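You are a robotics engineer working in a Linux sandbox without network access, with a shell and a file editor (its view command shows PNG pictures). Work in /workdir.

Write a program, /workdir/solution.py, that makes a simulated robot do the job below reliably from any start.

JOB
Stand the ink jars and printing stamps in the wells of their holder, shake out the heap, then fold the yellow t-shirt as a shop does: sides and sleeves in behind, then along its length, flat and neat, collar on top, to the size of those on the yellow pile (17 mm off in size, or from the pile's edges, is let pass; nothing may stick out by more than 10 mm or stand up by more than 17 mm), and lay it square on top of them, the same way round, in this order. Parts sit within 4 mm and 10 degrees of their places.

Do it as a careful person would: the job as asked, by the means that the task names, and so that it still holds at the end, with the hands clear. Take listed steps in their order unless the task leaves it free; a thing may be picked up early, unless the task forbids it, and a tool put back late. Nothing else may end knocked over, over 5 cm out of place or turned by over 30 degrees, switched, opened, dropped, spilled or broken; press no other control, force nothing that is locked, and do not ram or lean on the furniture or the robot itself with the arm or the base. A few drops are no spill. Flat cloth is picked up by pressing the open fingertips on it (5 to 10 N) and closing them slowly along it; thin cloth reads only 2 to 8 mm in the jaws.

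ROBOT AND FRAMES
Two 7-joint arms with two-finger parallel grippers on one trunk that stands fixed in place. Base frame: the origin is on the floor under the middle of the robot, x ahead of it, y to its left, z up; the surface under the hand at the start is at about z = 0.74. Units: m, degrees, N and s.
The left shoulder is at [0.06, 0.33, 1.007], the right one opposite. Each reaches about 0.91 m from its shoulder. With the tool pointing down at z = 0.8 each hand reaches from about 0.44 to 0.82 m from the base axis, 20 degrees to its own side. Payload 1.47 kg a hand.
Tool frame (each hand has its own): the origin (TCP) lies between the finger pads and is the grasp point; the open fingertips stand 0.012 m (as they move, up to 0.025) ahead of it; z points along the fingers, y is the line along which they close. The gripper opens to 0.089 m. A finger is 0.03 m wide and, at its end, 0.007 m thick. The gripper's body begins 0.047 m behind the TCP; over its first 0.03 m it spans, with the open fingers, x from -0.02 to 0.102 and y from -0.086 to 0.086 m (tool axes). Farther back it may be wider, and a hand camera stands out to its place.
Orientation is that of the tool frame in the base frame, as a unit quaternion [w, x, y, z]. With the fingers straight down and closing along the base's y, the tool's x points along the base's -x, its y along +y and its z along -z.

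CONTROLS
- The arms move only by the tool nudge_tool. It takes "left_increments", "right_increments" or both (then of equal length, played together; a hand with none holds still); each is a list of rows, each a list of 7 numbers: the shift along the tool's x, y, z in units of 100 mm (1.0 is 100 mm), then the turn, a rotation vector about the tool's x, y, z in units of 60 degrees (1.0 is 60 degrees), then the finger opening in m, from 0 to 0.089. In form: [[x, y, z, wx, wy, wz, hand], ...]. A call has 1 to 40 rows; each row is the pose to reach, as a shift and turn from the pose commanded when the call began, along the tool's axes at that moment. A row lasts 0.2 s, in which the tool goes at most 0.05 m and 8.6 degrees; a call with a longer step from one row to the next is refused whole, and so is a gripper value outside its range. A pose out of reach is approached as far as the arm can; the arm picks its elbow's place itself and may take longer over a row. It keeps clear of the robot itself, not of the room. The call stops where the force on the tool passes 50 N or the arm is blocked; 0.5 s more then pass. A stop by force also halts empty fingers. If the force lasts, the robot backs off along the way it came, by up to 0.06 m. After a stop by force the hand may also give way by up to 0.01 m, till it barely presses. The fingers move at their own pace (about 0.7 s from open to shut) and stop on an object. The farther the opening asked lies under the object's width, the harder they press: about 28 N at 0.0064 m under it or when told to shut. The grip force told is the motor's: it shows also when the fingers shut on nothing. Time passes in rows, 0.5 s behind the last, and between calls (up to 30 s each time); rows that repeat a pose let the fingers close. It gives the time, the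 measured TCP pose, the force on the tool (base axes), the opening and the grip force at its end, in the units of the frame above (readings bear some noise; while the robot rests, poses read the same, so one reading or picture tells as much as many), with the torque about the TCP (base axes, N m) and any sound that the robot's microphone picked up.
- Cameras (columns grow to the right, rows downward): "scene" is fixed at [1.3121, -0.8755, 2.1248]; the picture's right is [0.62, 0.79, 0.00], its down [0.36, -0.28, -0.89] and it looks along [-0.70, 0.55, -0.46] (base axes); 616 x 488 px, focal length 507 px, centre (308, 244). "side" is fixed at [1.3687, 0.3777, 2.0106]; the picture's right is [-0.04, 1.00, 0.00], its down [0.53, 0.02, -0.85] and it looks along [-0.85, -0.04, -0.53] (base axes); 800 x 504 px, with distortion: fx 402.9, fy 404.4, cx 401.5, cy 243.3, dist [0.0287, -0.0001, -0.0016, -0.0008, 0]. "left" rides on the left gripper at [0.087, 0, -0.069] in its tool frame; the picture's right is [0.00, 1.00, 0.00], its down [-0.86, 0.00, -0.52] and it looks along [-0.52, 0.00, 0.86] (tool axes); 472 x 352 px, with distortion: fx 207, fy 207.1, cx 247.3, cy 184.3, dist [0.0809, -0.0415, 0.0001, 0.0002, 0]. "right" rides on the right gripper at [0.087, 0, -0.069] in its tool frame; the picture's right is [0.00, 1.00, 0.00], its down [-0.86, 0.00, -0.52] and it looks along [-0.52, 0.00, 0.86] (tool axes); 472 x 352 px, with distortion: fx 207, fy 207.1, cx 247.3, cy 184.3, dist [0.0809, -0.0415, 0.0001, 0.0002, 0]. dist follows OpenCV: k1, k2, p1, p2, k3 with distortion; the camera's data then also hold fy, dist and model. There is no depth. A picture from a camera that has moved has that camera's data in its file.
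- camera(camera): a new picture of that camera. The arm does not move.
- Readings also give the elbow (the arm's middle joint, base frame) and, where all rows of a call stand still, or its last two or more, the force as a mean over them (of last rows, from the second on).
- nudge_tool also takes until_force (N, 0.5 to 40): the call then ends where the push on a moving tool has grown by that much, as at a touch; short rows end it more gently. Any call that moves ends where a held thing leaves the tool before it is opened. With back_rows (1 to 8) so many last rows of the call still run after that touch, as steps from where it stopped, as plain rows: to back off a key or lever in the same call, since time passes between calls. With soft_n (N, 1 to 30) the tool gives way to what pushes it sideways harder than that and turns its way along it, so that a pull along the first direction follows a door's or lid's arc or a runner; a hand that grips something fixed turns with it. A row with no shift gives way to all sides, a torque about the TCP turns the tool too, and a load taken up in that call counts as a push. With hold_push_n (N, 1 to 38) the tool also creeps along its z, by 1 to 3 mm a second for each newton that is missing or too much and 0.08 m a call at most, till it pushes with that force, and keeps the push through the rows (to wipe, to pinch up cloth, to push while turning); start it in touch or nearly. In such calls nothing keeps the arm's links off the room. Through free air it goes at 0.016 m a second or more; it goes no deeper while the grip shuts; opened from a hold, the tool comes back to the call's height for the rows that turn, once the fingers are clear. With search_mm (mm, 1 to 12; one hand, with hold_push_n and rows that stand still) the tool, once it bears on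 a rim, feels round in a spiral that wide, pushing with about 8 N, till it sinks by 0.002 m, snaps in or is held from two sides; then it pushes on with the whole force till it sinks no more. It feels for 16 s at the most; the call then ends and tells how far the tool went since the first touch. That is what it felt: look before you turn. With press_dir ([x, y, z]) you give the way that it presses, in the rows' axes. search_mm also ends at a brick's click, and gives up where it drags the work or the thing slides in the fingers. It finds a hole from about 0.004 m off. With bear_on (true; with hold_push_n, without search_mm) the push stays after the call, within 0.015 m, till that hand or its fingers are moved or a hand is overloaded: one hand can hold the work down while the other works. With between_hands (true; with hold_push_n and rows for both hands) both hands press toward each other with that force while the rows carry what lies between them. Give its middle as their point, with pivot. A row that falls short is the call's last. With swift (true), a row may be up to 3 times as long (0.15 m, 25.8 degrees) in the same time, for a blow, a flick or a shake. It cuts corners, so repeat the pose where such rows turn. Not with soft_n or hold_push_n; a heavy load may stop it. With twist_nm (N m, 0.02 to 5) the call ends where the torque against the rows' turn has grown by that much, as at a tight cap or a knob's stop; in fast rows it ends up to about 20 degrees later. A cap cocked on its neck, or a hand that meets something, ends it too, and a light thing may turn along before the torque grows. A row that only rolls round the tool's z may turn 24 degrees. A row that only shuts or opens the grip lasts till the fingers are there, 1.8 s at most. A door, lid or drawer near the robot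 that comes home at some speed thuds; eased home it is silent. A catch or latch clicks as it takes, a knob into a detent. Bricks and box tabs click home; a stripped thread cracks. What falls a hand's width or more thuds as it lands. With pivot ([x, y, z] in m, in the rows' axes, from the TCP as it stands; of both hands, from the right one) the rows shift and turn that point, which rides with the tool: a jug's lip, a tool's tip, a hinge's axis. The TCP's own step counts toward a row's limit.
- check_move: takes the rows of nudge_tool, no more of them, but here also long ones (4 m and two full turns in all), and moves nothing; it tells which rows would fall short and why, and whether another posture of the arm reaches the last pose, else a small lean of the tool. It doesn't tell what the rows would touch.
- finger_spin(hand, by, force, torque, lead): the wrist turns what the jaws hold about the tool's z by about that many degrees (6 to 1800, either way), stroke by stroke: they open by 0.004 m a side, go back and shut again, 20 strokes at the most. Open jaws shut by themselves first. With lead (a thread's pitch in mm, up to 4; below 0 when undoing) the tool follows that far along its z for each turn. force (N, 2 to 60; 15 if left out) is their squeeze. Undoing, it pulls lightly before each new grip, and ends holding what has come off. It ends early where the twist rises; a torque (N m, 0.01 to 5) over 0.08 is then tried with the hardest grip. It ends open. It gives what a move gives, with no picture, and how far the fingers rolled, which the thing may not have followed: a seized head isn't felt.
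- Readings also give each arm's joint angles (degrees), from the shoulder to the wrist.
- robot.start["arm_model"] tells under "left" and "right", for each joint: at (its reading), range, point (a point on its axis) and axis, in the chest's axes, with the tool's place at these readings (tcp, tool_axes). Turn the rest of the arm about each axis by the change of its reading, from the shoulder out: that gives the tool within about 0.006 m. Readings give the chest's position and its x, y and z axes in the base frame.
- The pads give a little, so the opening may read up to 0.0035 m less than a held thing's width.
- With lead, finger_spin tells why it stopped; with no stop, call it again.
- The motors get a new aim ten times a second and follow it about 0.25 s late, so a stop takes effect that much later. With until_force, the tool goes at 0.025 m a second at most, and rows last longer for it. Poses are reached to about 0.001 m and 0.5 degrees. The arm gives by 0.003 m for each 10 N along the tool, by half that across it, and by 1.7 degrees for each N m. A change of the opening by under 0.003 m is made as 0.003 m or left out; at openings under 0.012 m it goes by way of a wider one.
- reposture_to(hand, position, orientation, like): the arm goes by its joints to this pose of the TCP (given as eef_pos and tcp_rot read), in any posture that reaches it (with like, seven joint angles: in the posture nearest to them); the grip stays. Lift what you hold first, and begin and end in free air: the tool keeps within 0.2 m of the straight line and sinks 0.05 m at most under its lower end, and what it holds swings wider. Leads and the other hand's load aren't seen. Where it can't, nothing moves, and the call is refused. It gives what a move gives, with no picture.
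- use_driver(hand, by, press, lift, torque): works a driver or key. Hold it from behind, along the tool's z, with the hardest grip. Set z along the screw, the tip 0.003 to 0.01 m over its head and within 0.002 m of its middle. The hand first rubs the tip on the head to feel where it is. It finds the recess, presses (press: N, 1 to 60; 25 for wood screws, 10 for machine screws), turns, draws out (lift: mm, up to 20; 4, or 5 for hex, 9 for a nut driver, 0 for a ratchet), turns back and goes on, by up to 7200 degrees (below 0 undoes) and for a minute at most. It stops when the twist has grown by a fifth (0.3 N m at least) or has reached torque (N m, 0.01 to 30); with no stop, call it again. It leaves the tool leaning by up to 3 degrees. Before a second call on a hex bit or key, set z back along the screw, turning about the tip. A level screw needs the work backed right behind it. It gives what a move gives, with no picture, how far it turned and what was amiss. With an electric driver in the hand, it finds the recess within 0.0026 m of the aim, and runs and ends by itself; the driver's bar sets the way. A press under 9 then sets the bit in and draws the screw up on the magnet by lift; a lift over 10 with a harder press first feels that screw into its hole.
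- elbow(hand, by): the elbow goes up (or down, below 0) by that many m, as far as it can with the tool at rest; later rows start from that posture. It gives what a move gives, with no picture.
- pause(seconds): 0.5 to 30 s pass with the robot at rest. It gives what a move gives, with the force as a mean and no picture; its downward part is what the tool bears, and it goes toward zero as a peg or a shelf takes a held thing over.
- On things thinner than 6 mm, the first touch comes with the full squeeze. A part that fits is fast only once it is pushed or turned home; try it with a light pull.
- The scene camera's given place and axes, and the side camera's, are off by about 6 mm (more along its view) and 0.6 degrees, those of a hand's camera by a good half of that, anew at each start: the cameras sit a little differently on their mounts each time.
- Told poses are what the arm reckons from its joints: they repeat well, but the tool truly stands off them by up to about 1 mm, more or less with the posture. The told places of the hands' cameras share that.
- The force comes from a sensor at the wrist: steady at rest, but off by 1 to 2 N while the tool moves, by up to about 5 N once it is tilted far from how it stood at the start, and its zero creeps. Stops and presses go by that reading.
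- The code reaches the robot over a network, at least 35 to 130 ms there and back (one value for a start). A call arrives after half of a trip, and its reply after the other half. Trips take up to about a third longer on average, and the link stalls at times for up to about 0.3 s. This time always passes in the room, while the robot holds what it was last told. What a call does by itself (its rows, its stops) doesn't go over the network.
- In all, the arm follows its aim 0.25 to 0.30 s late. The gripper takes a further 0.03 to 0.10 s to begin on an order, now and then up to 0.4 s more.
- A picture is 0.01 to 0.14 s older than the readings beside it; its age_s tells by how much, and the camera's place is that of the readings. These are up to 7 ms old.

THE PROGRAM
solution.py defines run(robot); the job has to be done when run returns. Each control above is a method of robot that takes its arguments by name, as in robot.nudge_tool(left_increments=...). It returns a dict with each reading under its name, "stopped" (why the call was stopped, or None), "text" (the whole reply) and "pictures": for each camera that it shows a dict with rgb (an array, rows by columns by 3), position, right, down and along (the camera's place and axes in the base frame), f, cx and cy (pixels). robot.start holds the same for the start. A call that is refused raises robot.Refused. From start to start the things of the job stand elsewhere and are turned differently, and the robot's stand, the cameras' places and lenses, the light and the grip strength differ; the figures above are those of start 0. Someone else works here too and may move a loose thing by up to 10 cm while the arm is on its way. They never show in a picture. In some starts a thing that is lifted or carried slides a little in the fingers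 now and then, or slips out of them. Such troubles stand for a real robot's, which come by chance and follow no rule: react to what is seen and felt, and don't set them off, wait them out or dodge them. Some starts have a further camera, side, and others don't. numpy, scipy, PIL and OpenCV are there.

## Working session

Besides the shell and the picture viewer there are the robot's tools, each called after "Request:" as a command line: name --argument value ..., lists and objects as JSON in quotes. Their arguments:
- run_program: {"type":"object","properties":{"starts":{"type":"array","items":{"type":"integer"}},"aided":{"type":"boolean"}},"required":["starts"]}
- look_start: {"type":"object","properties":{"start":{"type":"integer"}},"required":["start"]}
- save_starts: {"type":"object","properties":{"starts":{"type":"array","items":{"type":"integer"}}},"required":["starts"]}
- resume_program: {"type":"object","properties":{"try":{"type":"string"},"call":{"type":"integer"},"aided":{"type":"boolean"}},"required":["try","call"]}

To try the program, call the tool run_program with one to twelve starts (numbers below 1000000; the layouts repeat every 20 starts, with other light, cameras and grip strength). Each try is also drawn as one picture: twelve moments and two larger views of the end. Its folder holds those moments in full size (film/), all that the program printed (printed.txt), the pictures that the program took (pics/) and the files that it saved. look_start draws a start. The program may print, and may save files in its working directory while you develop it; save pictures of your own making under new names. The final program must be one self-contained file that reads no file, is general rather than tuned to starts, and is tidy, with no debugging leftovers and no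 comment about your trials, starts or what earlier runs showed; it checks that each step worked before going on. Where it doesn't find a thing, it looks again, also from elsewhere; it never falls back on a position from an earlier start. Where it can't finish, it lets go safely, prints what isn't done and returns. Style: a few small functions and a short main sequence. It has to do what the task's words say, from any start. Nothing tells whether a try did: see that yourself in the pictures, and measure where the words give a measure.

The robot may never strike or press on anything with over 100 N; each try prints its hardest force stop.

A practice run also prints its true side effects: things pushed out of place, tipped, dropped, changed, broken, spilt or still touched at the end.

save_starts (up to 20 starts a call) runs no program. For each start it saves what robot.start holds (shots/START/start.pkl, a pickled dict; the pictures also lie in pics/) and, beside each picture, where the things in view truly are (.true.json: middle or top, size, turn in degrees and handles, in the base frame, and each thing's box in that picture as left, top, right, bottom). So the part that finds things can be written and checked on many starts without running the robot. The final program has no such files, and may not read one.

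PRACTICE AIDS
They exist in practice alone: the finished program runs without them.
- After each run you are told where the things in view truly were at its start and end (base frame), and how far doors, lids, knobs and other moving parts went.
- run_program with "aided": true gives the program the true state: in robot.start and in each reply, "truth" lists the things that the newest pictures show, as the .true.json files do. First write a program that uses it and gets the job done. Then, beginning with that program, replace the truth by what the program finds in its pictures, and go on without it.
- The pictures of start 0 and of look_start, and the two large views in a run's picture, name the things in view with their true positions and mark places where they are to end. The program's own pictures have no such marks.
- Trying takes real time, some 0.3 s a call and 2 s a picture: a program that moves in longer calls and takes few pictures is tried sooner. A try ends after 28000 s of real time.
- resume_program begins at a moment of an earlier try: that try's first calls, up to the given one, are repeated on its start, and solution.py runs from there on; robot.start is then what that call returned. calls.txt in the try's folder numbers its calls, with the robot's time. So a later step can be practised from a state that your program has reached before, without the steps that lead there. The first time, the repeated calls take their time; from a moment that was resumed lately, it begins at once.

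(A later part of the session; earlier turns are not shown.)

```bash
cd /workdir/dev; ls; wc -l f*.py d0_dev.py e13.py; cat e13.py; cat d0_dev.py
```

```text
base.py
brief.sh
c1_motion.py
c2_vision.py
c3_cloth.py
c4_pile.py
c5_parts.py
d0_dev.py
e1.py
e10.py
e11.py
e12.py
e13.py
e2.py
e3.py
e4.py
e5.py
e6.py
e7.py
e8.py
e9.py
ed.py
f1_motion.py
f2_seeing.py
f3_parts.py
f4_cloth.py
f5_shirt.py
f6_pile.py
f7_main.py
kin.py
load.py
m2.py
m3.py
m4.py
m5.py
meas.py
mk.py
mock.py
mont.py
old
old_c3_007.py
omont.py
seatlog.py
sheet.py
t1.py
t2.py
t3.py
t4.py
t5.py
t6.py
t7.py
  199 f1_motion.py
  128 f2_seeing.py
  174 f3_parts.py
  134 f4_cloth.py
  185 f5_shirt.py
  130 f6_pile.py
   46 f7_main.py
   73 d0_dev.py
    6 e13.py
 1075 total
VARS = {16: dict(), 4: dict(SHORT=(0, .028)), 7: dict(FORCED=["refold"]), 10: dict(SHORT=(0, .044)), 0: dict(FORCED=["refold"], REBITE=.022), 14: dict(FORCED=["redo"]), 18: dict(FORCED=["refold"], REBITE=.034),
        6: dict(), 11: dict(FORCED=["redo"]), 13: dict(PULL=.025), 15: dict(SHORT=(-.008, .036)), 19: dict(FORCED=["redo"])}
def body(spy, n):
    globals().update(VARS.get(n, {}))
    globals()["seat_parts"] = lambda *a: None
    job(spy)

import pickle, time, traceback, sys
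def log(*a):
    with open("log.txt", "a") as f: print(*a, file=f)
class Spy:
    def __init__(s, robot):
        s.r, s.start, s.Refused, s.k, s.n, s.truth, s.all, s.t0 = robot, robot.start, robot.Refused, 0, 0, None, None, time.time()
        global SPY; SPY = s
    def __getattr__(s, name):
        def call(**kw):
            t = time.time(); r = getattr(s.r, name)(**kw); s.k += 1
            if name == "camera":
                s.all = r.get("truth"); s.truth = None
                for x in r.get("truth") or []:
                    if x["name"] == "yellow t-shirt": s.truth = x
                return r
            hs = [h for h in HANDS if h + "_increments" in kw or kw.get("hand") == h]; s.t = r.get("t")
            log(f"  [{s.k} {time.time()-t:.0f}s t={r.get('t')} {(r.get('stopped') or '')[:70]}]", " ".join(f"{h[0].upper()}{np.round(r[h+'_eef_pos'],4).tolist()} g{r[h+'_finger_gap']} F{r[h+'_ft_force']} T{r[h+'_torque']} q{np.round(r[h+'_joint angles']).astype(int).tolist()}".replace(", ", ",") for h in hs))
            if any(w in r.get("text", "") for w in ("short", "reach", "thud", "left the")): log("  TEXT", " ".join(r["text"].split())[:260])
            return r
        return call
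def snap(p, name):
    SPY.n += 1; q = dict(p, call=SPY.k, all=SPY.all)
    if SPY.truth: q["truth"] = SPY.truth
    log("SNAP", SPY.n, name, "call", SPY.k, SPY.truth and SPY.truth["top_z"], "t", getattr(SPY, "t", 0), "real", round(time.time() - SPY.t0))
    pickle.dump(q, open(f"shot_{SPY.n:03d}_{name}.pkl", "wb")); return p
LAST = ["start"]
def show(x):
    if isinstance(x, Frame): return "F(%.4f,%.4f,%.1f)" % (*x.origin, x.course)
    if isinstance(x, (tuple, list)): return "(" + ",".join(map(show, x[:3])) + ")"
    if isinstance(x, (float, np.ndarray)): return str(np.round(x, 4))
    return "patch" if isinstance(x, Patch) else str(x)
def trace(name, label=None):
    f = globals()[name]
    def g(*a, **k):
        try: r = f(*a, **k)
        except Trouble as e: log("TROUBLE", name, SPY.k, e); LAST[0] = "bad" + (label or ""); raise
        if r is not None or not label: log(name, show(r))
        if label: LAST[0] = label
        return r
    globals()[name] = g
for n_ in ("find_hem", "is_face_up", "lies_open", "draw_taut", "place_beside", "see_pile", "see_strip", "measure_strip", "lies_square", "lower_into", "calibrate", "aim_stamp", "put_down"): trace(n_)
for n_, l_ in dict(shake_out="A", lay_by_hem="B", fold_sides="S", fold_onto_pile="P", push_pile="push", seat="part", clear_pile="clear").items(): trace(n_, l_)
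FORCED = []
def FORCE(what):
    if what in FORCED: FORCED.remove(what); log("FORCED", what); return True
    return False
_picture = Arms.picture
def picture_(arms, hand):
    p = _picture(arms, hand)
    return snap(p, ("raw" if hand == "left" else "") + LAST[0])
Arms.picture = picture_
def stereo(arms, xy, name, height=1.0):
    xy = np.asarray(xy)
    arms.move(arms.rise(0.88), dict(right=dict(grip=OPEN))); arms.park("left")
    arms.go("right", at(xy + [-0.03, 0.04], height), 0, (25, 0), shoulder=-20)
    a = _picture(arms, "right")
    arms.move(dict(right=dict(tip=at(xy + [-0.03, -0.04], height))))
    b = _picture(arms, "right")
    snap(dict(b, mate=a), name); return b
def fixed(name):
    try: snap(SPY.camera(camera="side")["pictures"]["side"], "raw" + name)
    except SPY.Refused: pass
def HOOK(arms, name):
    for c in ("side", "left", "right"):
        try: snap(SPY.camera(camera=c)["pictures"][c], "raw" + name + c)
        except SPY.Refused: pass
job = run
def run(robot):
    spy = Spy(robot)
    try: body(spy, start_no(robot))
    except Exception as e:
        log(traceback.format_exc()); print("EXC", repr(e)[:150])
```

```bash
cd /workdir/dev; cat f1_motion.py f2_seeing.py
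```

```text
"""Seats the ink jars and stamps, shakes out and folds the yellow t-shirt, and lays it on the pile."""
from contextlib import suppress

import cv2
import numpy as np
from scipy.ndimage import gaussian_filter1d, map_coordinates
from scipy.optimize import least_squares, minimize
from scipy.spatial.transform import Rotation
from scipy.stats import theilslopes

TABLE = 0.74
OPEN = 0.089
HANDS = ("left", "right")
SIDE = {"left": 1, "right": -1}
SHOULDER = {"left": np.array([0.06, 0.33, 1.007]), "right": np.array([0.06, -0.33, 1.007])}
PARKED = {"left": np.array([0.36, 0.4, 1.0]), "right": np.array([0.42, -0.45, 1.0])}


class Trouble(Exception):
    """A step did not go as planned."""


# ---------------------------------------------------------------- geometry

def unit(v):
    return np.asarray(v, float) / np.linalg.norm(v)


def ray(degrees):
    return np.array([np.cos(np.radians(degrees)), np.sin(np.radians(degrees))])


def heading(v):
    return float(np.degrees(np.arctan2(v[1], v[0])))


def wrap(angle, span=360):
    return (angle + span / 2) % span - span / 2


def at(xy, z):
    return np.array([xy[0], xy[1], z], float)


class Frame:
    """Flat coordinates on the table: v runs along a heading, u to the left of it."""

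    def __init__(self, origin, course):
        self.origin, self.course = np.asarray(origin, float), course
        self.along, self.left = ray(course), ray(course + 90)

    def xy(self, u, v):
        return self.origin + np.multiply.outer(u, self.left) + np.multiply.outer(v, self.along)

    def uv(self, points):
        return (points - self.origin) @ self.left, (points - self.origin) @ self.along


def outward(hand, point):
    """Heading from the hand's shoulder to a point."""
    return heading(np.asarray(point)[:2] - SHOULDER[hand][:2])


def nearest_yaw(hand, point, yaw, span=360):
    """The yaw, give or take whole spans, that is farthest from the wrist's end stops."""
    return outward(hand, point) + wrap(yaw - outward(hand, point), span)


# ---------------------------------------------------------------- motion
# A hand's pose is a dict: tip (the lowest point of the fingers, under their middle), yaw (the
# heading of its camera side), lean (degrees by which the fingers swing along x and y) and grip.

def tool_rotation(yaw, lean):
    return Rotation.from_rotvec([lean[1], -lean[0], 0], degrees=True) * Rotation.from_euler("xz", [180, yaw], degrees=True)


def tip_offset(rotation, grip):
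    """From the TCP to the tip."""
    axes = rotation.as_matrix()
    length = np.sqrt(0.055 ** 2 - max(grip / 2 - 0.009, 0) ** 2) - 0.03
    return axes[:, 2] * length - [0, 0, 0.013 * abs(axes[2, 0]) + (grip / 2 + 0.005) * abs(axes[2, 1])]


def lean_to_reach(hand, tip, lean=(0, 0), favoured=(0, 0)):
    """The wanted lean, with as much added outwards or inwards (or towards a favoured way) as the arm needs to reach the tip."""
    leans = np.asarray(lean) + np.outer(np.arange(0, 70, 0.25), [1, -1]).reshape(-1, 1) * unit(ray(outward(hand, tip)) + favoured)
    tilt = np.radians(np.linalg.norm(leans, axis=1, keepdims=True))
    fingers = np.hstack([np.radians(leans) * np.sinc(tilt / np.pi), -np.cos(tilt)])
    wrist = tip - 0.271 * fingers - SHOULDER[hand]
    span = np.hypot((wrist * fingers).sum(1), np.linalg.norm(np.cross(wrist, fingers), axis=1) - 0.076)
    return leans[np.argmin(np.abs(span - span.clip(0.17, 0.632)))]


class Arms:
    def __init__(self, robot):
        self.robot = robot
        self.state = robot.start
        self.grip = {hand: self.felt_grip(hand) for hand in HANDS}
        self.camera_shift = {hand: np.zeros(3) for hand in HANDS}

    def felt_grip(self, hand):
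        return 0.0 if self.state[hand + "_grip_force"] > 5 else min(OPEN, self.gap(hand))

    def gap(self, hand):
        return self.state[hand + "_finger_gap"]

    def force(self, hand):
        return np.array(self.state[hand + "_ft_force"], float)

    def tcp(self, hand):
        return np.array(self.state[hand + "_eef_pos"], float), Rotation.from_quat(np.roll(self.state[hand + "_tcp_rot"], -1))

    def pose(self, hand):
        position, rotation = self.tcp(hand)
        fingers = rotation.apply([0, 0, 1])
        lean = ray(heading(fingers)) * np.degrees(np.arctan2(np.hypot(*fingers[:2]), -fingers[2]))
        yaw = heading((rotation.inv() * tool_rotation(0, lean)).apply([1, 0, 0]))
        wound = outward(hand, position) + SIDE[hand] * self.state[hand + "_joint angles"][6]
        return dict(tip=position + tip_offset(rotation, self.grip[hand]), yaw=wound + wrap(yaw - wound), lean=lean, grip=self.grip[hand])

    def plan(self, legs, step, turn):
        """Rows of (TCP, rotation, grip) for each hand. A leg maps hands to the parts of their poses that change."""
        now = {hand: self.pose(hand) for leg in legs for hand in leg if hand in HANDS}
        rows = {hand: [] for hand in now}
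        for leg in legs:
            goal = {hand: {key: np.asarray(value, float) for key, value in {**now[hand], **leg.get(hand, {})}.items()} for hand in now}

            def between(hand, share):
                tip, yaw, lean, grip = (now[hand][key] + share * (goal[hand][key] - now[hand][key]) for key in ("tip", "yaw", "lean", "grip"))
                rotation = tool_rotation(np.clip(yaw, outward(hand, tip) - 146, outward(hand, tip) + 146), lean_to_reach(hand, tip, lean))
                return tip - tip_offset(rotation, grip), rotation, float(np.clip(grip, 0, OPEN))

            shares = np.linspace(0, 1, 13)
            cost = np.full(12, leg.get("rows", 1) / 12.01)
            for hand in now:
                path = [between(hand, share) for share in shares]
                cost = np.maximum(cost, [max(np.linalg.norm(b[0] - a[0]) / leg.get("step", step), np.degrees((a[1].inv() * b[1]).magnitude()) / turn)
                                         for a, b in zip(path, path[1:])])
            total = np.append(0, np.cumsum(cost))
            for share in np.interp(np.linspace(0, total[-1], int(np.ceil(total[-1])) + 1)[1:], total, shares):
                for hand in now:
                    rows[hand].append(between(hand, share))
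            now = goal
        return rows

    def send(self, rows, **options):
        """Plays the rows; each call's rows count from where the tools then are, and long steps are split."""
        limit = 3 if options.get("swift") else 1
        while any(rows.values()):
            start = {hand: self.tcp(hand) for hand in rows}
            last, tables = dict(start), {hand: [] for hand in rows}
            while all(rows.values()) and all(len(table) < 40 for table in tables.values()):
                size = max(max(np.linalg.norm(rows[hand][0][0] - last[hand][0]) / 0.049, np.degrees((last[hand][1].inv() * rows[hand][0][1]).magnitude()) / 8.4) for hand in rows)
                share = 1 / np.ceil(max(size / limit, 1))
                for hand, (origin, axes) in start.items():
                    (position, rotation), (goal, turned, grip) = last[hand][:2], rows[hand].pop(0) if share == 1 else rows[hand][0]
                    last[hand] = position + share * (goal - position), rotation * Rotation.from_rotvec(share * (rotation.inv() * turned).as_rotvec()), grip
                    tables[hand].append([*axes.inv().apply(last[hand][0] - origin) * 10, *(axes.inv() * last[hand][1]).as_rotvec(degrees=True) / 60, grip])
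            self.state = self.robot.nudge_tool(**{hand + "_increments": np.array(table).tolist() for hand, table in tables.items()}, **options)
            stopped = self.state["stopped"]
            short = any(np.linalg.norm(self.tcp(hand)[0] - last[hand][0]) > 0.012 for hand in rows)
            for hand in rows:
                self.grip[hand] = last[hand][2] if not (stopped or short) else self.felt_grip(hand)
            if stopped and "until_force" in options and "changed by" in stopped:
                return True
            if stopped or short:
                raise Trouble(stopped or "an arm fell short of its goal")
        return False

    def go(self, hand, tip, yaw, lean=(0, 0), shoulder=20):
        """Takes the empty hand through free air to a pose, with its elbow up and a little outwards."""
        rotation = tool_rotation(yaw, lean_to_reach(hand, np.asarray(tip, float), lean))
        inward = -SIDE[hand] * outward(hand, tip)
        posture = [inward - 25, shoulder, 25, 120, -10, 50, wrap(SIDE[hand] * yaw + inward)]
        try:
            self.state = self.robot.reposture_to(hand=hand, position=(tip - tip_offset(rotation, self.grip[hand])).tolist(),
                                                 orientation=np.roll(rotation.as_quat(), 1).tolist(), like=posture)
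        except self.robot.Refused as refusal:
            raise Trouble(f"the {hand} arm found no way: {refusal}")

    def move(self, *legs, step=0.044, turn=7.5, **options):
        return self.send(self.plan(legs, step, turn), **options)

    def rise(self, height):
        """The leg that takes the hands up to that height, if they are lower. The left one leans away from under the right arm."""
        tips = {hand: self.pose(hand)["tip"] for hand in HANDS}
        leg = {hand: dict(tip=at(tip, height)) for hand, tip in tips.items() if tip[2] < height}
        if "left" in leg and tips["left"][1] < -0.1:
            leg["left"]["lean"] = 28 * ray(outward("left", tips["left"]))
        return leg

    def park(self, hand):
        if np.linalg.norm(self.pose(hand)["tip"] - PARKED[hand]) > 0.02:
            self.go(hand, PARKED[hand], 0, shoulder=-20)

    def picture(self, hand):
        picture = dict(self.robot.camera(camera=hand)["pictures"][hand])
        picture["position"] = picture["position"] + self.tcp(hand)[1].apply(self.camera_shift[hand])
        return picture

# ---------------------------------------------------------------- seeing

CORNER, CELL, CELLS = np.array([0.1, -0.95]), 0.002, (420, 680)


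def project(picture, points):
    """Pixels (column, row) of points in the base frame."""
    offset = np.asarray(points, float) - picture["position"]
    depth = np.maximum(offset @ picture["along"], 1e-3)
    x, y = offset @ picture["right"] / depth, offset @ picture["down"] / depth
    k1, k2, p1, p2, k3 = picture.get("dist", np.zeros(5))
    r2 = np.minimum(x * x + y * y, 2.4)
    radial = 1 + k1 * r2 + k2 * r2 ** 2 + k3 * r2 ** 3
    return np.stack([picture["cx"] + picture["f"] * (x * radial + 2 * p1 * x * y + p2 * (r2 + 2 * x * x)),
                     picture["cy"] + picture.get("fy", picture["f"]) * (y * radial + p1 * (r2 + 2 * y * y) + 2 * p2 * x * y)], -1)


def colours(picture, xy, z):
    """What the picture shows at a grid of places on the level plane at height z."""
    pixels = project(picture, np.dstack([xy, np.full(xy.shape[:2], z)])).astype(np.float32)
    return cv2.remap(picture["rgb"].astype(np.float32), pixels, None, cv2.INTER_LINEAR)


def square(centre, half, cell=CELL):
    size = round(half / cell)
    return centre + cell * (np.indices((2 * size + 1,) * 2).transpose(1, 2, 0) - size)


def colour(picture, xy, z, half=0.006):
    return np.median(colours(picture, square(xy, half), z), (0, 1)) + 1


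class Patch:
    """A yellow patch as seen from above."""

    def __init__(self, mask):
        mask = mask.astype(np.uint8)
        rim = max(cv2.findContours(mask, cv2.RETR_EXTERNAL, cv2.CHAIN_APPROX_NONE)[0], key=len)
        cv2.drawContours(mask, [rim], 0, 1, -1)
        self.rim = (CORNER + CELL * rim[:, 0, ::-1]).astype(np.float32)
        self.points = CORNER + CELL * np.argwhere(mask)
        self.centre = self.points.mean(0)
        inside, outside = (cv2.distanceTransform(m, cv2.DIST_L2, 5) for m in (mask, 1 - mask))
        self.field = cv2.GaussianBlur(np.where(mask, 0.5 - inside, outside - 0.5).astype(np.float32), (0, 0), 1) * CELL

    def distance(self, points):
        """How far the points lie outside the patch."""
        return map_coordinates(self.field, ((np.atleast_2d(points) - CORNER) / CELL).T, order=1, mode="nearest")

    def sides(self, frame, rows):
        """The least and the greatest u in each of these rows of the frame."""
        u, v = frame.uv(self.points)
        return np.array([(u[abs(v - row) < 0.003].min(initial=1), u[abs(v - row) < 0.003].max(initial=-1)) for row in rows]).T

    def ends(self, frame, columns):
        """The least and the greatest v in each of these columns of the frame."""
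        return self.sides(Frame(frame.origin, frame.course - 90), -np.asarray(columns))


def yellow_patches(picture, z):
    view = colours(picture, CORNER + CELL * np.indices(CELLS).transpose(1, 2, 0), z)
    red, green, blue = cv2.GaussianBlur(view, (0, 0), 0.8).transpose(2, 0, 1)
    yellow = (red - blue > 0.42 * red + 4) & (green > 0.55 * red) & (green - blue > 0.35 * green)
    if yellow.any():
        yellow &= red - blue > 0.42 * np.median((red - blue)[yellow])
    count, labels, stats, _ = cv2.connectedComponentsWithStats(cv2.morphologyEx(yellow.astype(np.uint8), cv2.MORPH_OPEN, np.ones((3, 3))))
    return [Patch(labels == k) for k in range(1, count) if stats[k, 4] * CELL ** 2 > 0.012]


# Rigid things are found by their edges. An outline has rows of (v, u, z, heading of the edge's normal).

def ring(v, radius, z, count=36):
    return np.array([[*([v, 0] + radius * ray(angle)), z, angle] for angle in np.arange(count) * 360 / count])


def box(v0, v1, half, z):
    corners = np.array([(v0, -half), (v1, -half), (v1, half), (v0, half)])
    return np.array([[*point, z, heading(b - a) - 90] for a, b in zip(corners, np.roll(corners, -1, 0))
                     for point in np.linspace(a, b, int(np.linalg.norm(b - a) / 0.004))[1:-1]])


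def edge_field(picture, xy, z):
    """For each place of a grid, the edge there as a complex number: twice its normal's heading, and its strength up to 1."""
    view = cv2.GaussianBlur(np.log(colours(picture, xy, z) + 10), (0, 0), 0.35)
    field = (((np.gradient(view, axis=0) + 1j * np.gradient(view, axis=1)) / CELL) ** 2).sum(2)
    return field / np.sqrt(abs(field) + 1) / (np.sqrt(abs(field)) + 60)


def search(picture, outline, centre, half, turns, count=1):
    """The frames near the centre in which the outline fits the picture best, with their scores."""
    xy = square(centre, half)
    fields = {z: np.fft.fft2(edge_field(picture, xy, z)) for z in set(outline[:, 2])}
    scores = []
    for turn in turns:
        total = 0
        for z, field in fields.items():
            rows = outline[outline[:, 2] == z]
            kernel = np.zeros(field.shape, complex)
            np.add.at(kernel, tuple(np.round(Frame((0, 0), turn).xy(rows[:, 1], rows[:, 0]) / CELL).astype(int).T), np.exp(2j * np.radians(rows[:, 3] + turn)))
            total = total + field * np.fft.fft2(kernel).conj()
        scores.append(np.fft.ifft2(total).real / len(outline))
    best, turn = np.max(scores, 0), np.argmax(scores, 0)
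    found = []
    for _ in range(count):
        peak = np.unravel_index(best.argmax(), best.shape)
        found.append((Frame(xy[peak], turns[turn[peak]]), best[peak]))
        best[np.linalg.norm(xy - xy[peak], axis=2) < 0.03] = -1
    return found


def refine(picture, outline, frame, free_height=False):
    """Moves the outline onto the sharpest edges: its frame, and by how much it had to be raised."""
    image = cv2.GaussianBlur(np.log(picture["rgb"].astype(np.float32) + 10), (0, 0), 0.7)
    sides = outline[:, :2] + np.multiply.outer([-0.0008, 0.0008], ray(outline[:, 3]).T)

    def moved(change):
        return Frame(frame.origin + change[:2] / 1000, frame.course + change[2]), change[3:].sum() / 1000

    def misfit(change):
        there, raised = moved(change)
        pixels = project(picture, np.dstack([there.xy(sides[..., 1], sides[..., 0]), np.tile(outline[:, 2] + raised, (2, 1))]))
        step = np.linalg.norm([np.diff(map_coordinates(image[..., k], pixels.T[::-1], order=1, mode="nearest"))[:, 0] for k in range(3)], axis=0)
        return -np.mean(step / (step + 0.2))

    size = 4 if free_height else 3
    start = min((np.array([x, y, 0, 0][:size], float) for x in range(-3, 4) for y in range(-3, 4)), key=misfit)
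    return moved(minimize(misfit, start, method="Nelder-Mead", options=dict(initial_simplex=start + np.eye(size + 1, size) * 1.5, xatol=0.05, fatol=1e-4)).x)
```

```bash
cd /workdir/dev; cat f3_parts.py f4_cloth.py
```

```text
# ---------------------------------------------------------------- jars and stamps

WELLS = {"jar": (-0.1157, -0.0543, 0.0072), "stamp": (0.0662, 0.12)}
HOLDER = np.vstack([box(-0.1487, 0.04, 0.0328, 0.769), box(0.04, 0.149, 0.0328, 0.762), *(ring(v, 0.023, 0.769) for v in WELLS["jar"]),
                    *(box(v - 0.0212, v + 0.0212, 0.0212, 0.762) for v in WELLS["stamp"])])
OUTLINE = {"jar": ring(0, 0.0228, 0.8), "stamp": np.vstack([box(-0.0205, 0.0205, 0.0205, 0.761), ring(0, 0.0115, 0.784, 24)])}
TURNS = {"jar": [0], "stamp": range(0, 90, 6)}
GRIP_WIDTH = {"jar": 0.045, "stamp": 0.0236}
GRIP_HEIGHT = {"jar": 0.783, "stamp": 0.771}
RIM = {"jar": 0.023, "stamp": 0.017}
WELL = {"jar": ring(0, 0.023, 0.769), "stamp": box(-0.0212, 0.0212, 0.0212, 0.762)}
HELD_STAMP = np.array([row for z, back in ((0.75, 0.02), (0.763, 0.003)) for row in box(-0.0205, 0.0205, 0.0205, z) if row[0] > back])


def look_left(arms, xy, yaw):
    arms.go("left", at(xy - 0.063 * ray(yaw), 0.93), yaw, 15 * ray(yaw), shoulder=0)
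    return arms.picture("left")


def holder_in(picture, guess, free_height=False):
    """The holder's frame near a guess, and by how much it seems too high."""
    fits = search(picture, HOLDER, guess.origin, 0.28, guess.course + np.arange(-24, 25, 3), 4)
    frame, score = max(fits, key=lambda fit: fit[1] - np.linalg.norm(fit[0].origin - guess.origin))
    if score < 0.22:
        raise Trouble("the holder is not to be seen")
    return refine(picture, HOLDER, frame, free_height)


def find_holder(arms):
    for xy in np.array([(0.45, 0.18), (0.6, 0.18), (0.35, 0.05)]):
        (frame, score), = search(look_left(arms, xy, 90), HOLDER, xy, 0.3, range(-180, 180, 4))
        if score > 0.44:
            return frame
    raise Trouble("the holder is not to be seen")


def calibrate(arms, holder):
    """Sees the holder from opposite sides, which tells where it truly is, and so how each hand's camera sits."""
    def correct(hand, seen, raised):
        arms.camera_shift[hand] += arms.tcp(hand)[1].inv().apply(at(holder.origin - seen.origin, -raised))

    (first, _), (second, raised) = (holder_in(look_left(arms, holder.origin, yaw), holder, True) for yaw in (90, -90))
    holder = Frame((first.origin + second.origin) / 2, first.course)
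    correct("left", second, raised)
    arms.park("left")
    yaw = outward("right", holder.origin)
    arms.go("right", at(holder.origin - 0.1 * ray(yaw), 1.06), yaw, 40 * ray(yaw), shoulder=0)
    correct("right", *holder_in(arms.picture("right"), holder, True))
    arms.park("right")
    return holder


def looks_like(picture, kind, frame):
    """Jars have blue lids; stamps have a wooden knob that is redder than their block."""
    if kind == "jar":
        red, green, blue = colour(picture, frame.origin, 0.805, 0.01)
        return blue > 1.35 * green
    knob = colour(picture, frame.origin, 0.78)
    block = np.median([colour(picture, frame.xy(u, v), 0.76, 0.002) for u in (-0.015, 0.015) for v in (-0.015, 0.015)], 0)
    return knob[0] > 1.4 * knob[2] and knob[1] > 0.9 * block[1] and knob[0] / knob[2] > block[0] / block[2]


def is_filled(picture, holder, kind, v):
    if kind == "jar":
        return looks_like(picture, kind, Frame(holder.xy(0, v), 0))
    rim = np.median([colour(picture, holder.xy(u, v), 0.762, 0.002) for u in (-0.027, 0.027)], 0)
    return colour(picture, holder.xy(0, v), 0.786)[1] > 0.96 * rim[1]


def loose_parts(picture, holder, kind, centre, half=0.26):
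    parts = []
    for frame, score in search(picture, OUTLINE[kind], centre, half, TURNS[kind], 9):
        u, v = holder.uv(frame.origin)
        if score > 0.345 and (abs(u) > 0.045 or abs(v) > 0.16) and looks_like(picture, kind, frame):
            parts.append(refine(picture, OUTLINE[kind], frame)[0])
    return parts


def free_yaw(xy, course, reach, others):
    """The yaw nearest to the course at which the fingers, that far apart, stay clear of the other parts."""
    def room(yaw):
        fingers = Frame(xy, yaw).xy(np.repeat([-reach, reach], 3), np.tile([-0.015, 0, 0.015], 2))
        return min([0.03] + [np.linalg.norm(fingers - other, axis=1).min() for other in others])

    return max(course + np.array([0, 20, -20, 45, -45, 70, -70, 90]), key=room)


def see_well(arms, kind, well, yaw):
    """Sees the well from the very place where the hand is going to fill it."""
    arms.go("left", at(well.origin, 0.87), yaw)
    arms.move(dict(left=dict(tip=at(well.origin, 0.825), grip=OPEN)))
    seen = refine(arms.picture("left"), WELL[kind], well)[0]
    arms.move(arms.rise(0.865))
    return Frame(seen.origin, well.course)


def take_part(arms, kind, part, yaw):
    arms.go("left", at(part.origin, 0.87), yaw)
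    arms.move(dict(left=dict(tip=at(part.origin, 0.815), grip=GRIP_WIDTH[kind] + 0.024)))
    if arms.move(dict(left=dict(tip=at(part.origin, GRIP_HEIGHT[kind]))), until_force=6):
        raise Trouble(f"the fingers met something beside the {kind}")
    arms.move(dict(left=dict(grip=0)), {})
    if abs(arms.gap("left") - GRIP_WIDTH[kind]) > 0.004:
        raise Trouble(f"the {kind} is not in the fingers")


def aim_stamp(arms, well):
    """Sees how the stamp sits in the fingers: the hand's place and yaw that put it right over the well."""
    tip, yaw = (arms.pose("left")[key] for key in ("tip", "yaw"))
    guess = Frame(tip[:2], yaw + wrap(well.course - yaw, 90))
    seen = refine(arms.picture("left"), HELD_STAMP + [0, 0, tip[2] - GRIP_HEIGHT["stamp"], 0], guess)[0]
    return tip[:2] + well.origin - seen.origin, yaw + guess.course - seen.course


def lower_into(arms, kind, place, yaw):
    """Feels for the way past the rim, going where the rim pushes, and lowers the held part to the floor of the well."""
    rim, floor = GRIP_HEIGHT[kind] + RIM[kind], GRIP_HEIGHT[kind] + 0.006
    for attempt in range(6):
        arms.move(dict(left=dict(tip=at(place, rim + 0.005), yaw=yaw), rows=2), {}, step=0.02)
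        rest = arms.force("left")
        arms.move(dict(left=dict(tip=at(place, rim - 0.002)), rows=3))
        push = arms.force("left") - rest
        if push[2] < 2.5:
            arms.move(dict(left=dict(tip=at(place, floor - 0.002))), until_force=5)
            if arms.pose("left")["tip"][2] < floor + 0.0035:
                return True
        place = place + (0.001 * unit(push[:2]) if np.linalg.norm(push[:2]) > 0.7 else 0.0006 * (attempt + 2) * ray(137 * attempt))
    return False


def seat(arms, kind, part, well, others):
    """Puts a part in its well, or back where it stood if it does not go in."""
    yaw = nearest_yaw("left", part.origin, free_yaw(part.origin, well.course, GRIP_WIDTH[kind] / 2 + 0.02, others), 180)
    turned = yaw + (wrap(well.course - yaw, 180) if kind == "jar" else wrap(well.course - part.course, 90))
    well = see_well(arms, kind, well, turned)
    take_part(arms, kind, part, yaw)
    path = np.linspace(part.origin, well.origin, 20)
    low = GRIP_HEIGHT[kind]
    high = low + (0.07 if any(np.linalg.norm(path - other, axis=1).min() < 0.05 for other in others) else 0.035)
    arms.move(dict(left=dict(tip=at(part.origin, high))), dict(left=dict(tip=at(well.origin, high), yaw=turned)),
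              dict(left=dict(tip=at(well.origin, low + 0.035))), step=0.03)
    if not lower_into(arms, kind, *(aim_stamp(arms, well) if kind == "stamp" else (well.origin, turned))):
        arms.move(dict(left=dict(tip=at(well.origin, high))), dict(left=dict(tip=at(part.origin, high), yaw=yaw)), step=0.03)
        arms.move(dict(left=dict(tip=at(part.origin, low - 0.002))), until_force=5)


def open_and_rise(arms):
    arms.move(dict(left=dict(grip=min(OPEN, arms.gap("left") + 0.016)), rows=3), arms.rise(0.88))


def seat_parts(arms, holder):
    """Fills one well after the other, looking anew before each."""
    misses = 0
    for _ in range(16):
        centre = holder.xy(*[(-0.058, 0), (-0.058, 0), (-0.12, 0.1), (-0.12, -0.1)][misses % 4])
        picture = look_left(arms, centre, (90, -90)[misses % 2])
        holder = holder_in(picture, holder)[0]
        wells = [(kind, holder.xy(0, v), is_filled(picture, holder, kind, v)) for kind in WELLS for v in WELLS[kind]]
        if all(filled for kind, well, filled in wells):
            return
        loose = {kind: loose_parts(picture, holder, kind, centre) for kind in WELLS}
        jobs = [(kind, part, well) for kind, well, filled in wells if not filled for part in loose[kind]]
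        if not jobs:
            misses += 1
            continue
        kind, part, well = min(jobs, key=lambda job: np.linalg.norm(job[1].origin - job[2]))
        others = [other.origin for parts in loose.values() for other in parts if other is not part] + [well for kind, well, filled in wells if filled]
        try:
            seat(arms, kind, part, Frame(well, holder.course), others)
        except Trouble:
            misses += 1
        open_and_rise(arms)
    raise Trouble("a well of the holder is still empty")

# ---------------------------------------------------------------- handling cloth

LEFTWARD = np.array([-0.5, 1])


def look(arms, xy, height):
    """A picture from above, by the right hand's camera."""
    arms.move(arms.rise(0.88), dict(right=dict(grip=OPEN)))
    arms.park("left")
    arms.go("right", at(np.subtract(xy, [0.04, 0]), height), 0, (25, 0), shoulder=-20)
    return arms.picture("right")


def see_yellow(arms, xy, height, z=TABLE + 0.005):
    """A picture and the yellow patch in it that is nearest to a place. Looks again from elsewhere if there is none."""
    for shift in ([0, 0], [0, 0.15], [0, -0.15]):
        picture = look(arms, np.add(xy, shift), height)
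        patches = [patch for patch in yellow_patches(picture, z) if np.linalg.norm(patch.centre - xy) < 0.28]
        if patches:
            return picture, min(patches, key=lambda patch: np.linalg.norm(patch.centre - xy))
    raise Trouble("the yellow cloth is not to be seen")


def share_out(grips):
    """Gives each of two grips (place, direction) to the hand on its side."""
    return dict(zip(HANDS, sorted(grips, key=lambda grip: -grip[0] @ LEFTWARD)))


def across(frame):
    """The direction from the right hand to the left when they stand side by side in the frame."""
    return frame.left * np.sign(frame.left @ LEFTWARD)


def turn_to(frame, left, right):
    """By how much two hands have to turn about their middle to stand side by side in the frame, without crossing."""
    return wrap(heading(across(frame)) - 100) - wrap(heading(left - right) - 100)


def pinch(arms, grips, span, meet=0.0, turn=0.0, base=TABLE, leans=None, yaw=None):
    """Presses the open fingertips on the cloth and closes them slowly along it.

    grips: hand -> (place of one fingertip, direction to the other); they meet that share of the span from the first.
    turn: by how much the hands are going to turn afterwards."""
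    leans = {hand: (leans or {}).get(hand, (0, 0)) for hand in grips}

    def over(z):
        return {hand: dict(tip=at(place + out * span / 2, z), lean=leans[hand], grip=span) for hand, (place, out) in grips.items()}

    for hand, (place, out) in reversed(grips.items()):
        arms.go(hand, over(0.88)[hand]["tip"], nearest_yaw(hand, place, heading(out) + 90 + turn / 2, 180) - turn / 2 if yaw is None else yaw, leans[hand])
    arms.move(over(base + 0.04))
    rest = {hand: arms.force(hand)[2] for hand in grips}
    arms.move(over(base + 0.002), step=0.012)
    for _ in range(8):
        missing = {hand: 7 - arms.force(hand)[2] + rest[hand] for hand in grips}
        if max(map(abs, missing.values())) < 2:
            break
        arms.move({hand: dict(tip=arms.pose(hand)["tip"] - [0, 0, 0.00045 * missing[hand]]) for hand in grips})
    tips = {hand: arms.pose(hand)["tip"] for hand in grips}

    def closed(gap, grip):
        return {hand: dict(tip=tips[hand] + at(out * (span - gap) * (meet - 0.5), 0), grip=grip) for hand, (place, out) in grips.items()}

    arms.move({**closed(0.013, 0.013), "rows": int((span - 0.013) / 0.006)}, closed(0.005, 0), {})
    check_hold(arms)


def check_hold(arms, least=0.001):
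    if any(arms.grip[hand] == 0 and arms.gap(hand) < least for hand in HANDS):
        raise Trouble("a hand holds too little cloth")


def let_go(arms, ways, sweep):
    """Opens, and brushes the pinched edges flat. ways: hand -> the direction in which its edge is to fall."""
    tips = {hand: arms.pose(hand)["tip"] for hand in ways}

    def leg(shift, lift):
        return {hand: dict(tip=tips[hand] + at(way * shift, lift), grip=0.03) for hand, way in ways.items()}

    arms.move({**leg(0.011, 0), "rows": 2}, {**leg(0.011 + sweep, 0.001), "step": 0.015}, leg(0.012 + sweep, 0.03))
    arms.move(arms.rise(0.88))


def put_down(arms):
    """Lowers whatever the hands still hold, lets it go and draws back."""
    for hand in HANDS:
        tip = arms.pose(hand)["tip"]
        if arms.grip[hand] == 0 and arms.gap(hand) > 0.001 and tip[2] > TABLE + 0.1:
            with suppress(Trouble):
                arms.move({hand: dict(tip=at(tip, TABLE + 0.1))})
    for leg in ({hand: dict(grip=min(OPEN, arms.gap(hand) + 0.03)) for hand in HANDS}, arms.rise(0.88)):
        with suppress(Trouble):
            arms.move(leg, {"rows": 2})


def apart(arms):
    return float(np.linalg.norm(arms.pose("left")["tip"] - arms.pose("right")["tip"]))


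def abreast(middle, line, width):
    """The leg that sets the hands side by side along a line. They lean apart when they are close, or high and one behind the other."""
    splay = np.clip((0.26 - width) * 120, 0, 14) * line + [0, 30 * line[0] ** 2 * (middle[2] - TABLE)]
    return {hand: dict(tip=middle + at(SIDE[hand] * line * width / 2, 0), lean=-SIDE[hand] * splay) for hand in HANDS}


def pair(frame, v, z, width):
    return abreast(at(frame.xy(0, v), z), across(frame), width)


def lift(arms, frame, v, z, width):
    """Takes both hands up to their places in the frame, turning them about their middle."""
    poses = {hand: arms.pose(hand) for hand in HANDS}
    left, right = (poses[hand]["tip"] for hand in HANDS)
    start, goal, turn = (left + right) / 2, at(frame.xy(0, v), z), turn_to(frame, left, right)
    legs = []
    for share in np.linspace(0, 1, 13):
        middle = start + np.array([share, share, min(0.15 + 1.5 * share, 1)]) * (goal - start)
        leg = abreast(middle, ray(heading(left - right) + share * turn), apart(arms) + share * (width - apart(arms)))
        legs.append({hand: dict(leg[hand], yaw=poses[hand]["yaw"] + share * turn) for hand in HANDS})
    arms.move(*legs)
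    check_hold(arms)


def lay(arms, frame, hang, width):
    """The cloth hangs that far from both hands: draws it out flat, until they are at the frame's origin."""
    arms.move(pair(frame, hang - 0.01, TABLE + hang + 0.02, width), {"rows": 3}, pair(frame, hang - 0.04, TABLE + hang - 0.04, width),
              pair(frame, 0.045, TABLE + 0.035, width), pair(frame, 0, TABLE + 0.009, width - 0.002), step=0.036)
    check_hold(arms)


def draw_taut(arms, frame, v, z, widest):
    arms.move(pair(frame, v, z, widest), step=0.006, until_force=2.5)
    return apart(arms) - 0.003
```

```bash
cd /workdir/dev; cat f5_shirt.py
```

```text
# ---------------------------------------------------------------- spreading the shirt
# The shirt's frame has its origin in the middle of the hem and runs towards the collar.

HEM, LENGTH, SLEEVES = 0.313, 0.425, 0.425
NEAR, FAR = Frame((0.27, -0.2), 0), Frame((0.62, -0.19), 180)
WORK = np.array([0.46, -0.2])


def find_hem(patch):
    """Fits the hem and the body's two sides to the outline: the shirt's frame, or None if they are not to be seen."""
    columns, rows = np.linspace(-0.45, 0.45, 16), np.linspace(0.02, 0.19, 10)

    def misfit(guess):
        frame, width = Frame(guess[:2], np.degrees(guess[2])), guess[3]
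        outline = np.vstack([frame.xy(columns * width, 0 * columns), frame.xy(0 * rows + width / 2, rows), frame.xy(0 * rows - width / 2, rows)])
        beyond = np.vstack([frame.xy(1.3 * columns * width, 0 * columns - 0.025), *(frame.xy(side * (width / 2 + 0.025) + 0 * rows, rows / 2) for side in (1, -1))])
        return np.concatenate([patch.distance(outline), np.minimum(patch.distance(beyond) - 0.015, 0), [0.5 * (width - HEM)]])

    hull = cv2.approxPolyDP(cv2.convexHull(patch.rim), 0.012, True)[:, 0].astype(float)
    fits = []
    for a, b in zip(hull, np.roll(hull, 1, 0)):
        course = heading(b - a) + 90
        course += 180 * (ray(course) @ (patch.centre - a) < 0)
        if np.linalg.norm(b - a) > 0.1:
            fits.append(least_squares(misfit, [*(a + b) / 2, np.radians(course), HEM], loss="soft_l1", f_scale=0.004, max_nfev=25).x)
    best = min(fits, key=lambda fit: np.abs(misfit(fit)).mean(), default=None)
    if best is not None and np.abs(misfit(best)).mean() < 0.004:
        return Frame(best[:2], np.degrees(best[2]) % 360)


def is_face_up(picture, frame):
    """The front has a print whose stem, a greyer line, runs up its middle."""
    u, v = np.meshgrid(np.arange(-0.026, 0.0261, CELL), np.arange(0.17, 0.25, CELL))
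    red, green, blue = cv2.GaussianBlur(colours(picture, frame.xy(u, v), TABLE + 0.007), (0, 0), 0.8).transpose(2, 0, 1)
    yellowness = cv2.blur((red - blue) / (red + green + blue + 1), (1, 17))[8:-8]
    return (1 - yellowness[:, 5:-5] / np.minimum(yellowness[:, :-10], yellowness[:, 10:]).clip(0.05)).max() > 0.042


def lies_open(patch, frame):
    """The collar and both sleeves lie outside the body."""
    u = frame.uv(patch.points)[0]
    return patch.ends(frame, [-0.07, 0, 0.07])[1].min() > LENGTH - 0.055 and min(u.max(), -u.min()) > HEM / 2 + 0.015


def loose_ends(patch, spanned):
    """The two places that lie farthest apart. If the cloth has just hung from these, the place that hung lowest and the one far from it."""
    hull = cv2.convexHull(patch.rim)[:, 0].astype(float)
    distances = np.linalg.norm(hull[:, None] - hull[None], axis=2)
    a, b = np.unravel_index(distances.argmax(), distances.shape)
    if spanned:
        lowest = abs(Frame(hull[a], heading(hull[b] - hull[a])).uv(hull)[0]).argmax()
        a, b = lowest, distances[lowest].argmax()
    return hull[[a, b]]


def sleeve_ends(patch, frame):
    u, v = frame.uv(patch.rim.astype(float))
    return [frame.xy(u, v)[np.argmax(side * u + 0.3 * v)] for side in (1, -1)]


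def shake_out(arms, patch, ends, frame):
    """Takes the cloth by two ends, shakes it and lays it out from the frame's origin. Tells how far it spanned."""
    outs = [unit(end - patch.points[np.linalg.norm(patch.points - end, axis=1) < 0.04].mean(0)) for end in ends]
    grips = share_out([(end - out * 0.031, out) for end, out in zip(ends, outs)])
    pinch(arms, grips, 0.04, meet=0.5, turn=turn_to(frame, grips["left"][0], grips["right"][0]))
    hang = 0.33
    lift(arms, frame, 0.17, TABLE + hang + 0.05, np.clip(apart(arms), 0.26, SLEEVES - 0.03))
    width = draw_taut(arms, frame, 0.17, TABLE + hang + 0.05, SLEEVES)
    arms.move(*(pair(frame, 0.17, TABLE + hang + z, width - 0.03) for z in (0.05, 0.13, 0.03, 0.13, 0.03)), step=0.12, swift=True)
    lay(arms, frame, hang, width)
    let_go(arms, {hand: SIDE[hand] * across(frame) for hand in HANDS}, 0.005)
    return width


def lay_by_hem(arms, patch, frame):
    """Hangs the shirt by its hem and lays it down the same side up. Tells whether both hands had both of its sheets."""
    columns, bite = np.array([1, -1]) * (HEM / 2 - 0.023), 0.034
    grips = share_out([(place, -frame.along) for place in frame.xy(columns, patch.ends(frame, columns)[0].clip(-0.01, 0.02) + bite)])
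    goal = Frame((0.67, -0.16), 190) if frame.left @ LEFTWARD < 0 else Frame((0.305, -0.115), -10)
    pinch(arms, grips, bite, turn=turn_to(goal, grips["left"][0], grips["right"][0]))
    width, hang = apart(arms), LENGTH - bite - 0.005
    lift(arms, goal, hang / 2, TABLE + hang + 0.05, width)
    lay(arms, goal, hang, width)
    firm = min(map(arms.gap, HANDS)) > 0.0025
    let_go(arms, {hand: -goal.along for hand in HANDS}, 0.025)
    return firm


def spread(arms):
    """Shakes the shirt out and gets it to lie flat and face up: its patch and frame."""
    last = None
    for _ in range(14):
        picture, patch = see_yellow(arms, WORK, 1.23)
        frame = find_hem(patch) if last else None
        face_up = frame and is_face_up(picture, frame)
        if face_up and last == "smoothed" and lies_open(patch, frame):
            return patch, frame
        try:
            if face_up or frame and last == "turned over":
                last = "smoothed" if lay_by_hem(arms, patch, frame) else "laid"
            elif frame:
                shake_out(arms, patch, sleeve_ends(patch, frame), NEAR if frame.left @ LEFTWARD > 0 else FAR)
                last = "turned over"
            else:
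                patch = see_yellow(arms, patch.centre, 1.1)[1]
                last = "spanned" if shake_out(arms, patch, loose_ends(patch, last == "spanned"), NEAR) > SLEEVES - 0.04 else "shaken"
        except Trouble:
            put_down(arms)
            last = last and "dropped"
    raise Trouble("the shirt does not lie flat")


# ---------------------------------------------------------------- folding the sides
# The strip is made narrower at the shoulders than at the hem, since the sleeves' weight widens it there when it hangs.

BENCH = Frame((0.27, -0.025), -6)
STRIP_WIDTHS, STRIP_SLACK = np.array([0.194, 0.168]), np.array([0.016, 0.011])
OUT_STROKE = [(0.01, 0.345), (0.058, 0.32), (0.164, 0.235), (0.233, 0.171)]
BACK_STROKE = [(0.19, 0.171), (0.162, 0.136), (0.075, 0.05), (0.032, 0.022), (0.012, 0.014)]
LINE, SHORT, REBITE = (-0.075, -0.068), (0, 0.036), 0.028


def find_neck(patch, frame):
    """Where the middle of the neck lies across the frame: the notch between the two highest points of the outline."""
    columns, middles = np.arange(-0.12, 0.1201, CELL), np.arange(-0.04, 0.0401, CELL)
    top = gaussian_filter1d(patch.ends(frame, columns)[1].clip(0), 1.5)
    weights = (0.01, -0.5), (0.028, -0.5), (0.05, 2), (0.072, -1)
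    return middles[sum(weight * np.interp(middles + side * offset, columns, top) for side in (1, -1) for offset, weight in weights).argmax()]


def fold_sides(arms, patch, frame, line, short):
    """Hangs the shirt by the fold line of one side, which drops behind. Lays the other side down, and the body back over it.

    line: where the hands pinch, across the frame. short: by how much each stops short on the way back, which narrows its end."""
    shoulder = patch.ends(frame, [line[1] - 0.015])[1, 0] - 0.02
    grips = dict(left=(frame.xy(line[0], 0.02), -frame.left), right=(frame.xy(line[1], shoulder), -frame.left))
    laid = Frame(BENCH.xy(-0.093, (0.02 + shoulder) / 2), BENCH.course + 90)
    pinch(arms, grips, 0.038, meet=0.3, turn=turn_to(laid, grips["left"][0], grips["right"][0]))
    check_hold(arms, 0.0026)
    lift(arms, laid, 0, TABLE + 0.37, apart(arms) - 0.012)
    width = draw_taut(arms, laid, 0, TABLE + 0.37, apart(arms) + 0.012)
    back = Frame(laid.xy(0, np.mean(short)), laid.course - np.degrees((short[0] - short[1]) / width))
    arms.move(*(pair(laid, v, TABLE + z, width) for v, z in OUT_STROKE), *(pair(back, v, TABLE + z, width) for v, z in BACK_STROKE), step=0.022)
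    check_hold(arms)
    let_go(arms, {hand: -back.along for hand in HANDS}, 0)


def see_strip(arms):
    """The patch and frame of the shirt with its sides folded in."""
    patch, frame = see_yellow(arms, BENCH.xy(0, 0.21), 1.14, TABLE + 0.008)[1], BENCH
    for _ in range(2):
        v = frame.uv(patch.points)[1]
        rows = np.linspace(v.min(), v.max(), 44)[3:-6]
        slope, offset = theilslopes(patch.sides(frame, rows).mean(0), rows, method="joint")[:2]
        frame = Frame(frame.xy(offset, 0), frame.course + np.degrees(np.arctan(slope)))
    return patch, Frame(frame.xy(0, np.median(patch.ends(frame, np.arange(-0.06, 0.06, 0.01))[0]) + 0.001), frame.course)


def measure_strip(patch, frame):
    """By how much the strip is too wide at the hem and at the shoulders, and how far its edges are from straight."""
    rows = np.linspace(0.015, 0.375, 37)
    sides = patch.sides(frame, rows)
    if abs(frame.uv(patch.points)[1].max() - LENGTH) > 0.03 or abs(sides).max() > 0.14:
        raise Trouble("the shirt is not folded to a strip")
    lines = np.array([np.polyval(np.polyfit(rows, side, 1), rows) for side in sides])
    return (sides[1] - sides[0])[[[0, 1, 2], [-3, -2, -1]], ].mean(1) - STRIP_WIDTHS, abs(sides - lines).max()


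def make_strip(arms):
    """Spreads the shirt and folds its sides in, anew from its folded edge until the strip has the right widths: its patch."""
    for _ in range(3):
        patch, frame = spread(arms)
        line, short = np.add(LINE, [0, find_neck(patch, frame) / 2]), np.array(SHORT, float)
        try:
            for attempt in range(4):
                fold_sides(arms, patch, frame, line, short)
                patch, frame = see_strip(arms)
                excess, crooked = measure_strip(patch, frame)
                if crooked < 0.013 and all(abs(excess) < STRIP_SLACK + 0.003 * attempt) and not FORCE("refold"):
                    return patch
                line, short = patch.sides(frame, [0.02, 0.37])[0] + REBITE, short + (crooked < 0.013) * excess.clip(-0.02, 0.02)
        except Trouble:
            put_down(arms)
    raise Trouble("the sides of the shirt are not folded in")
```

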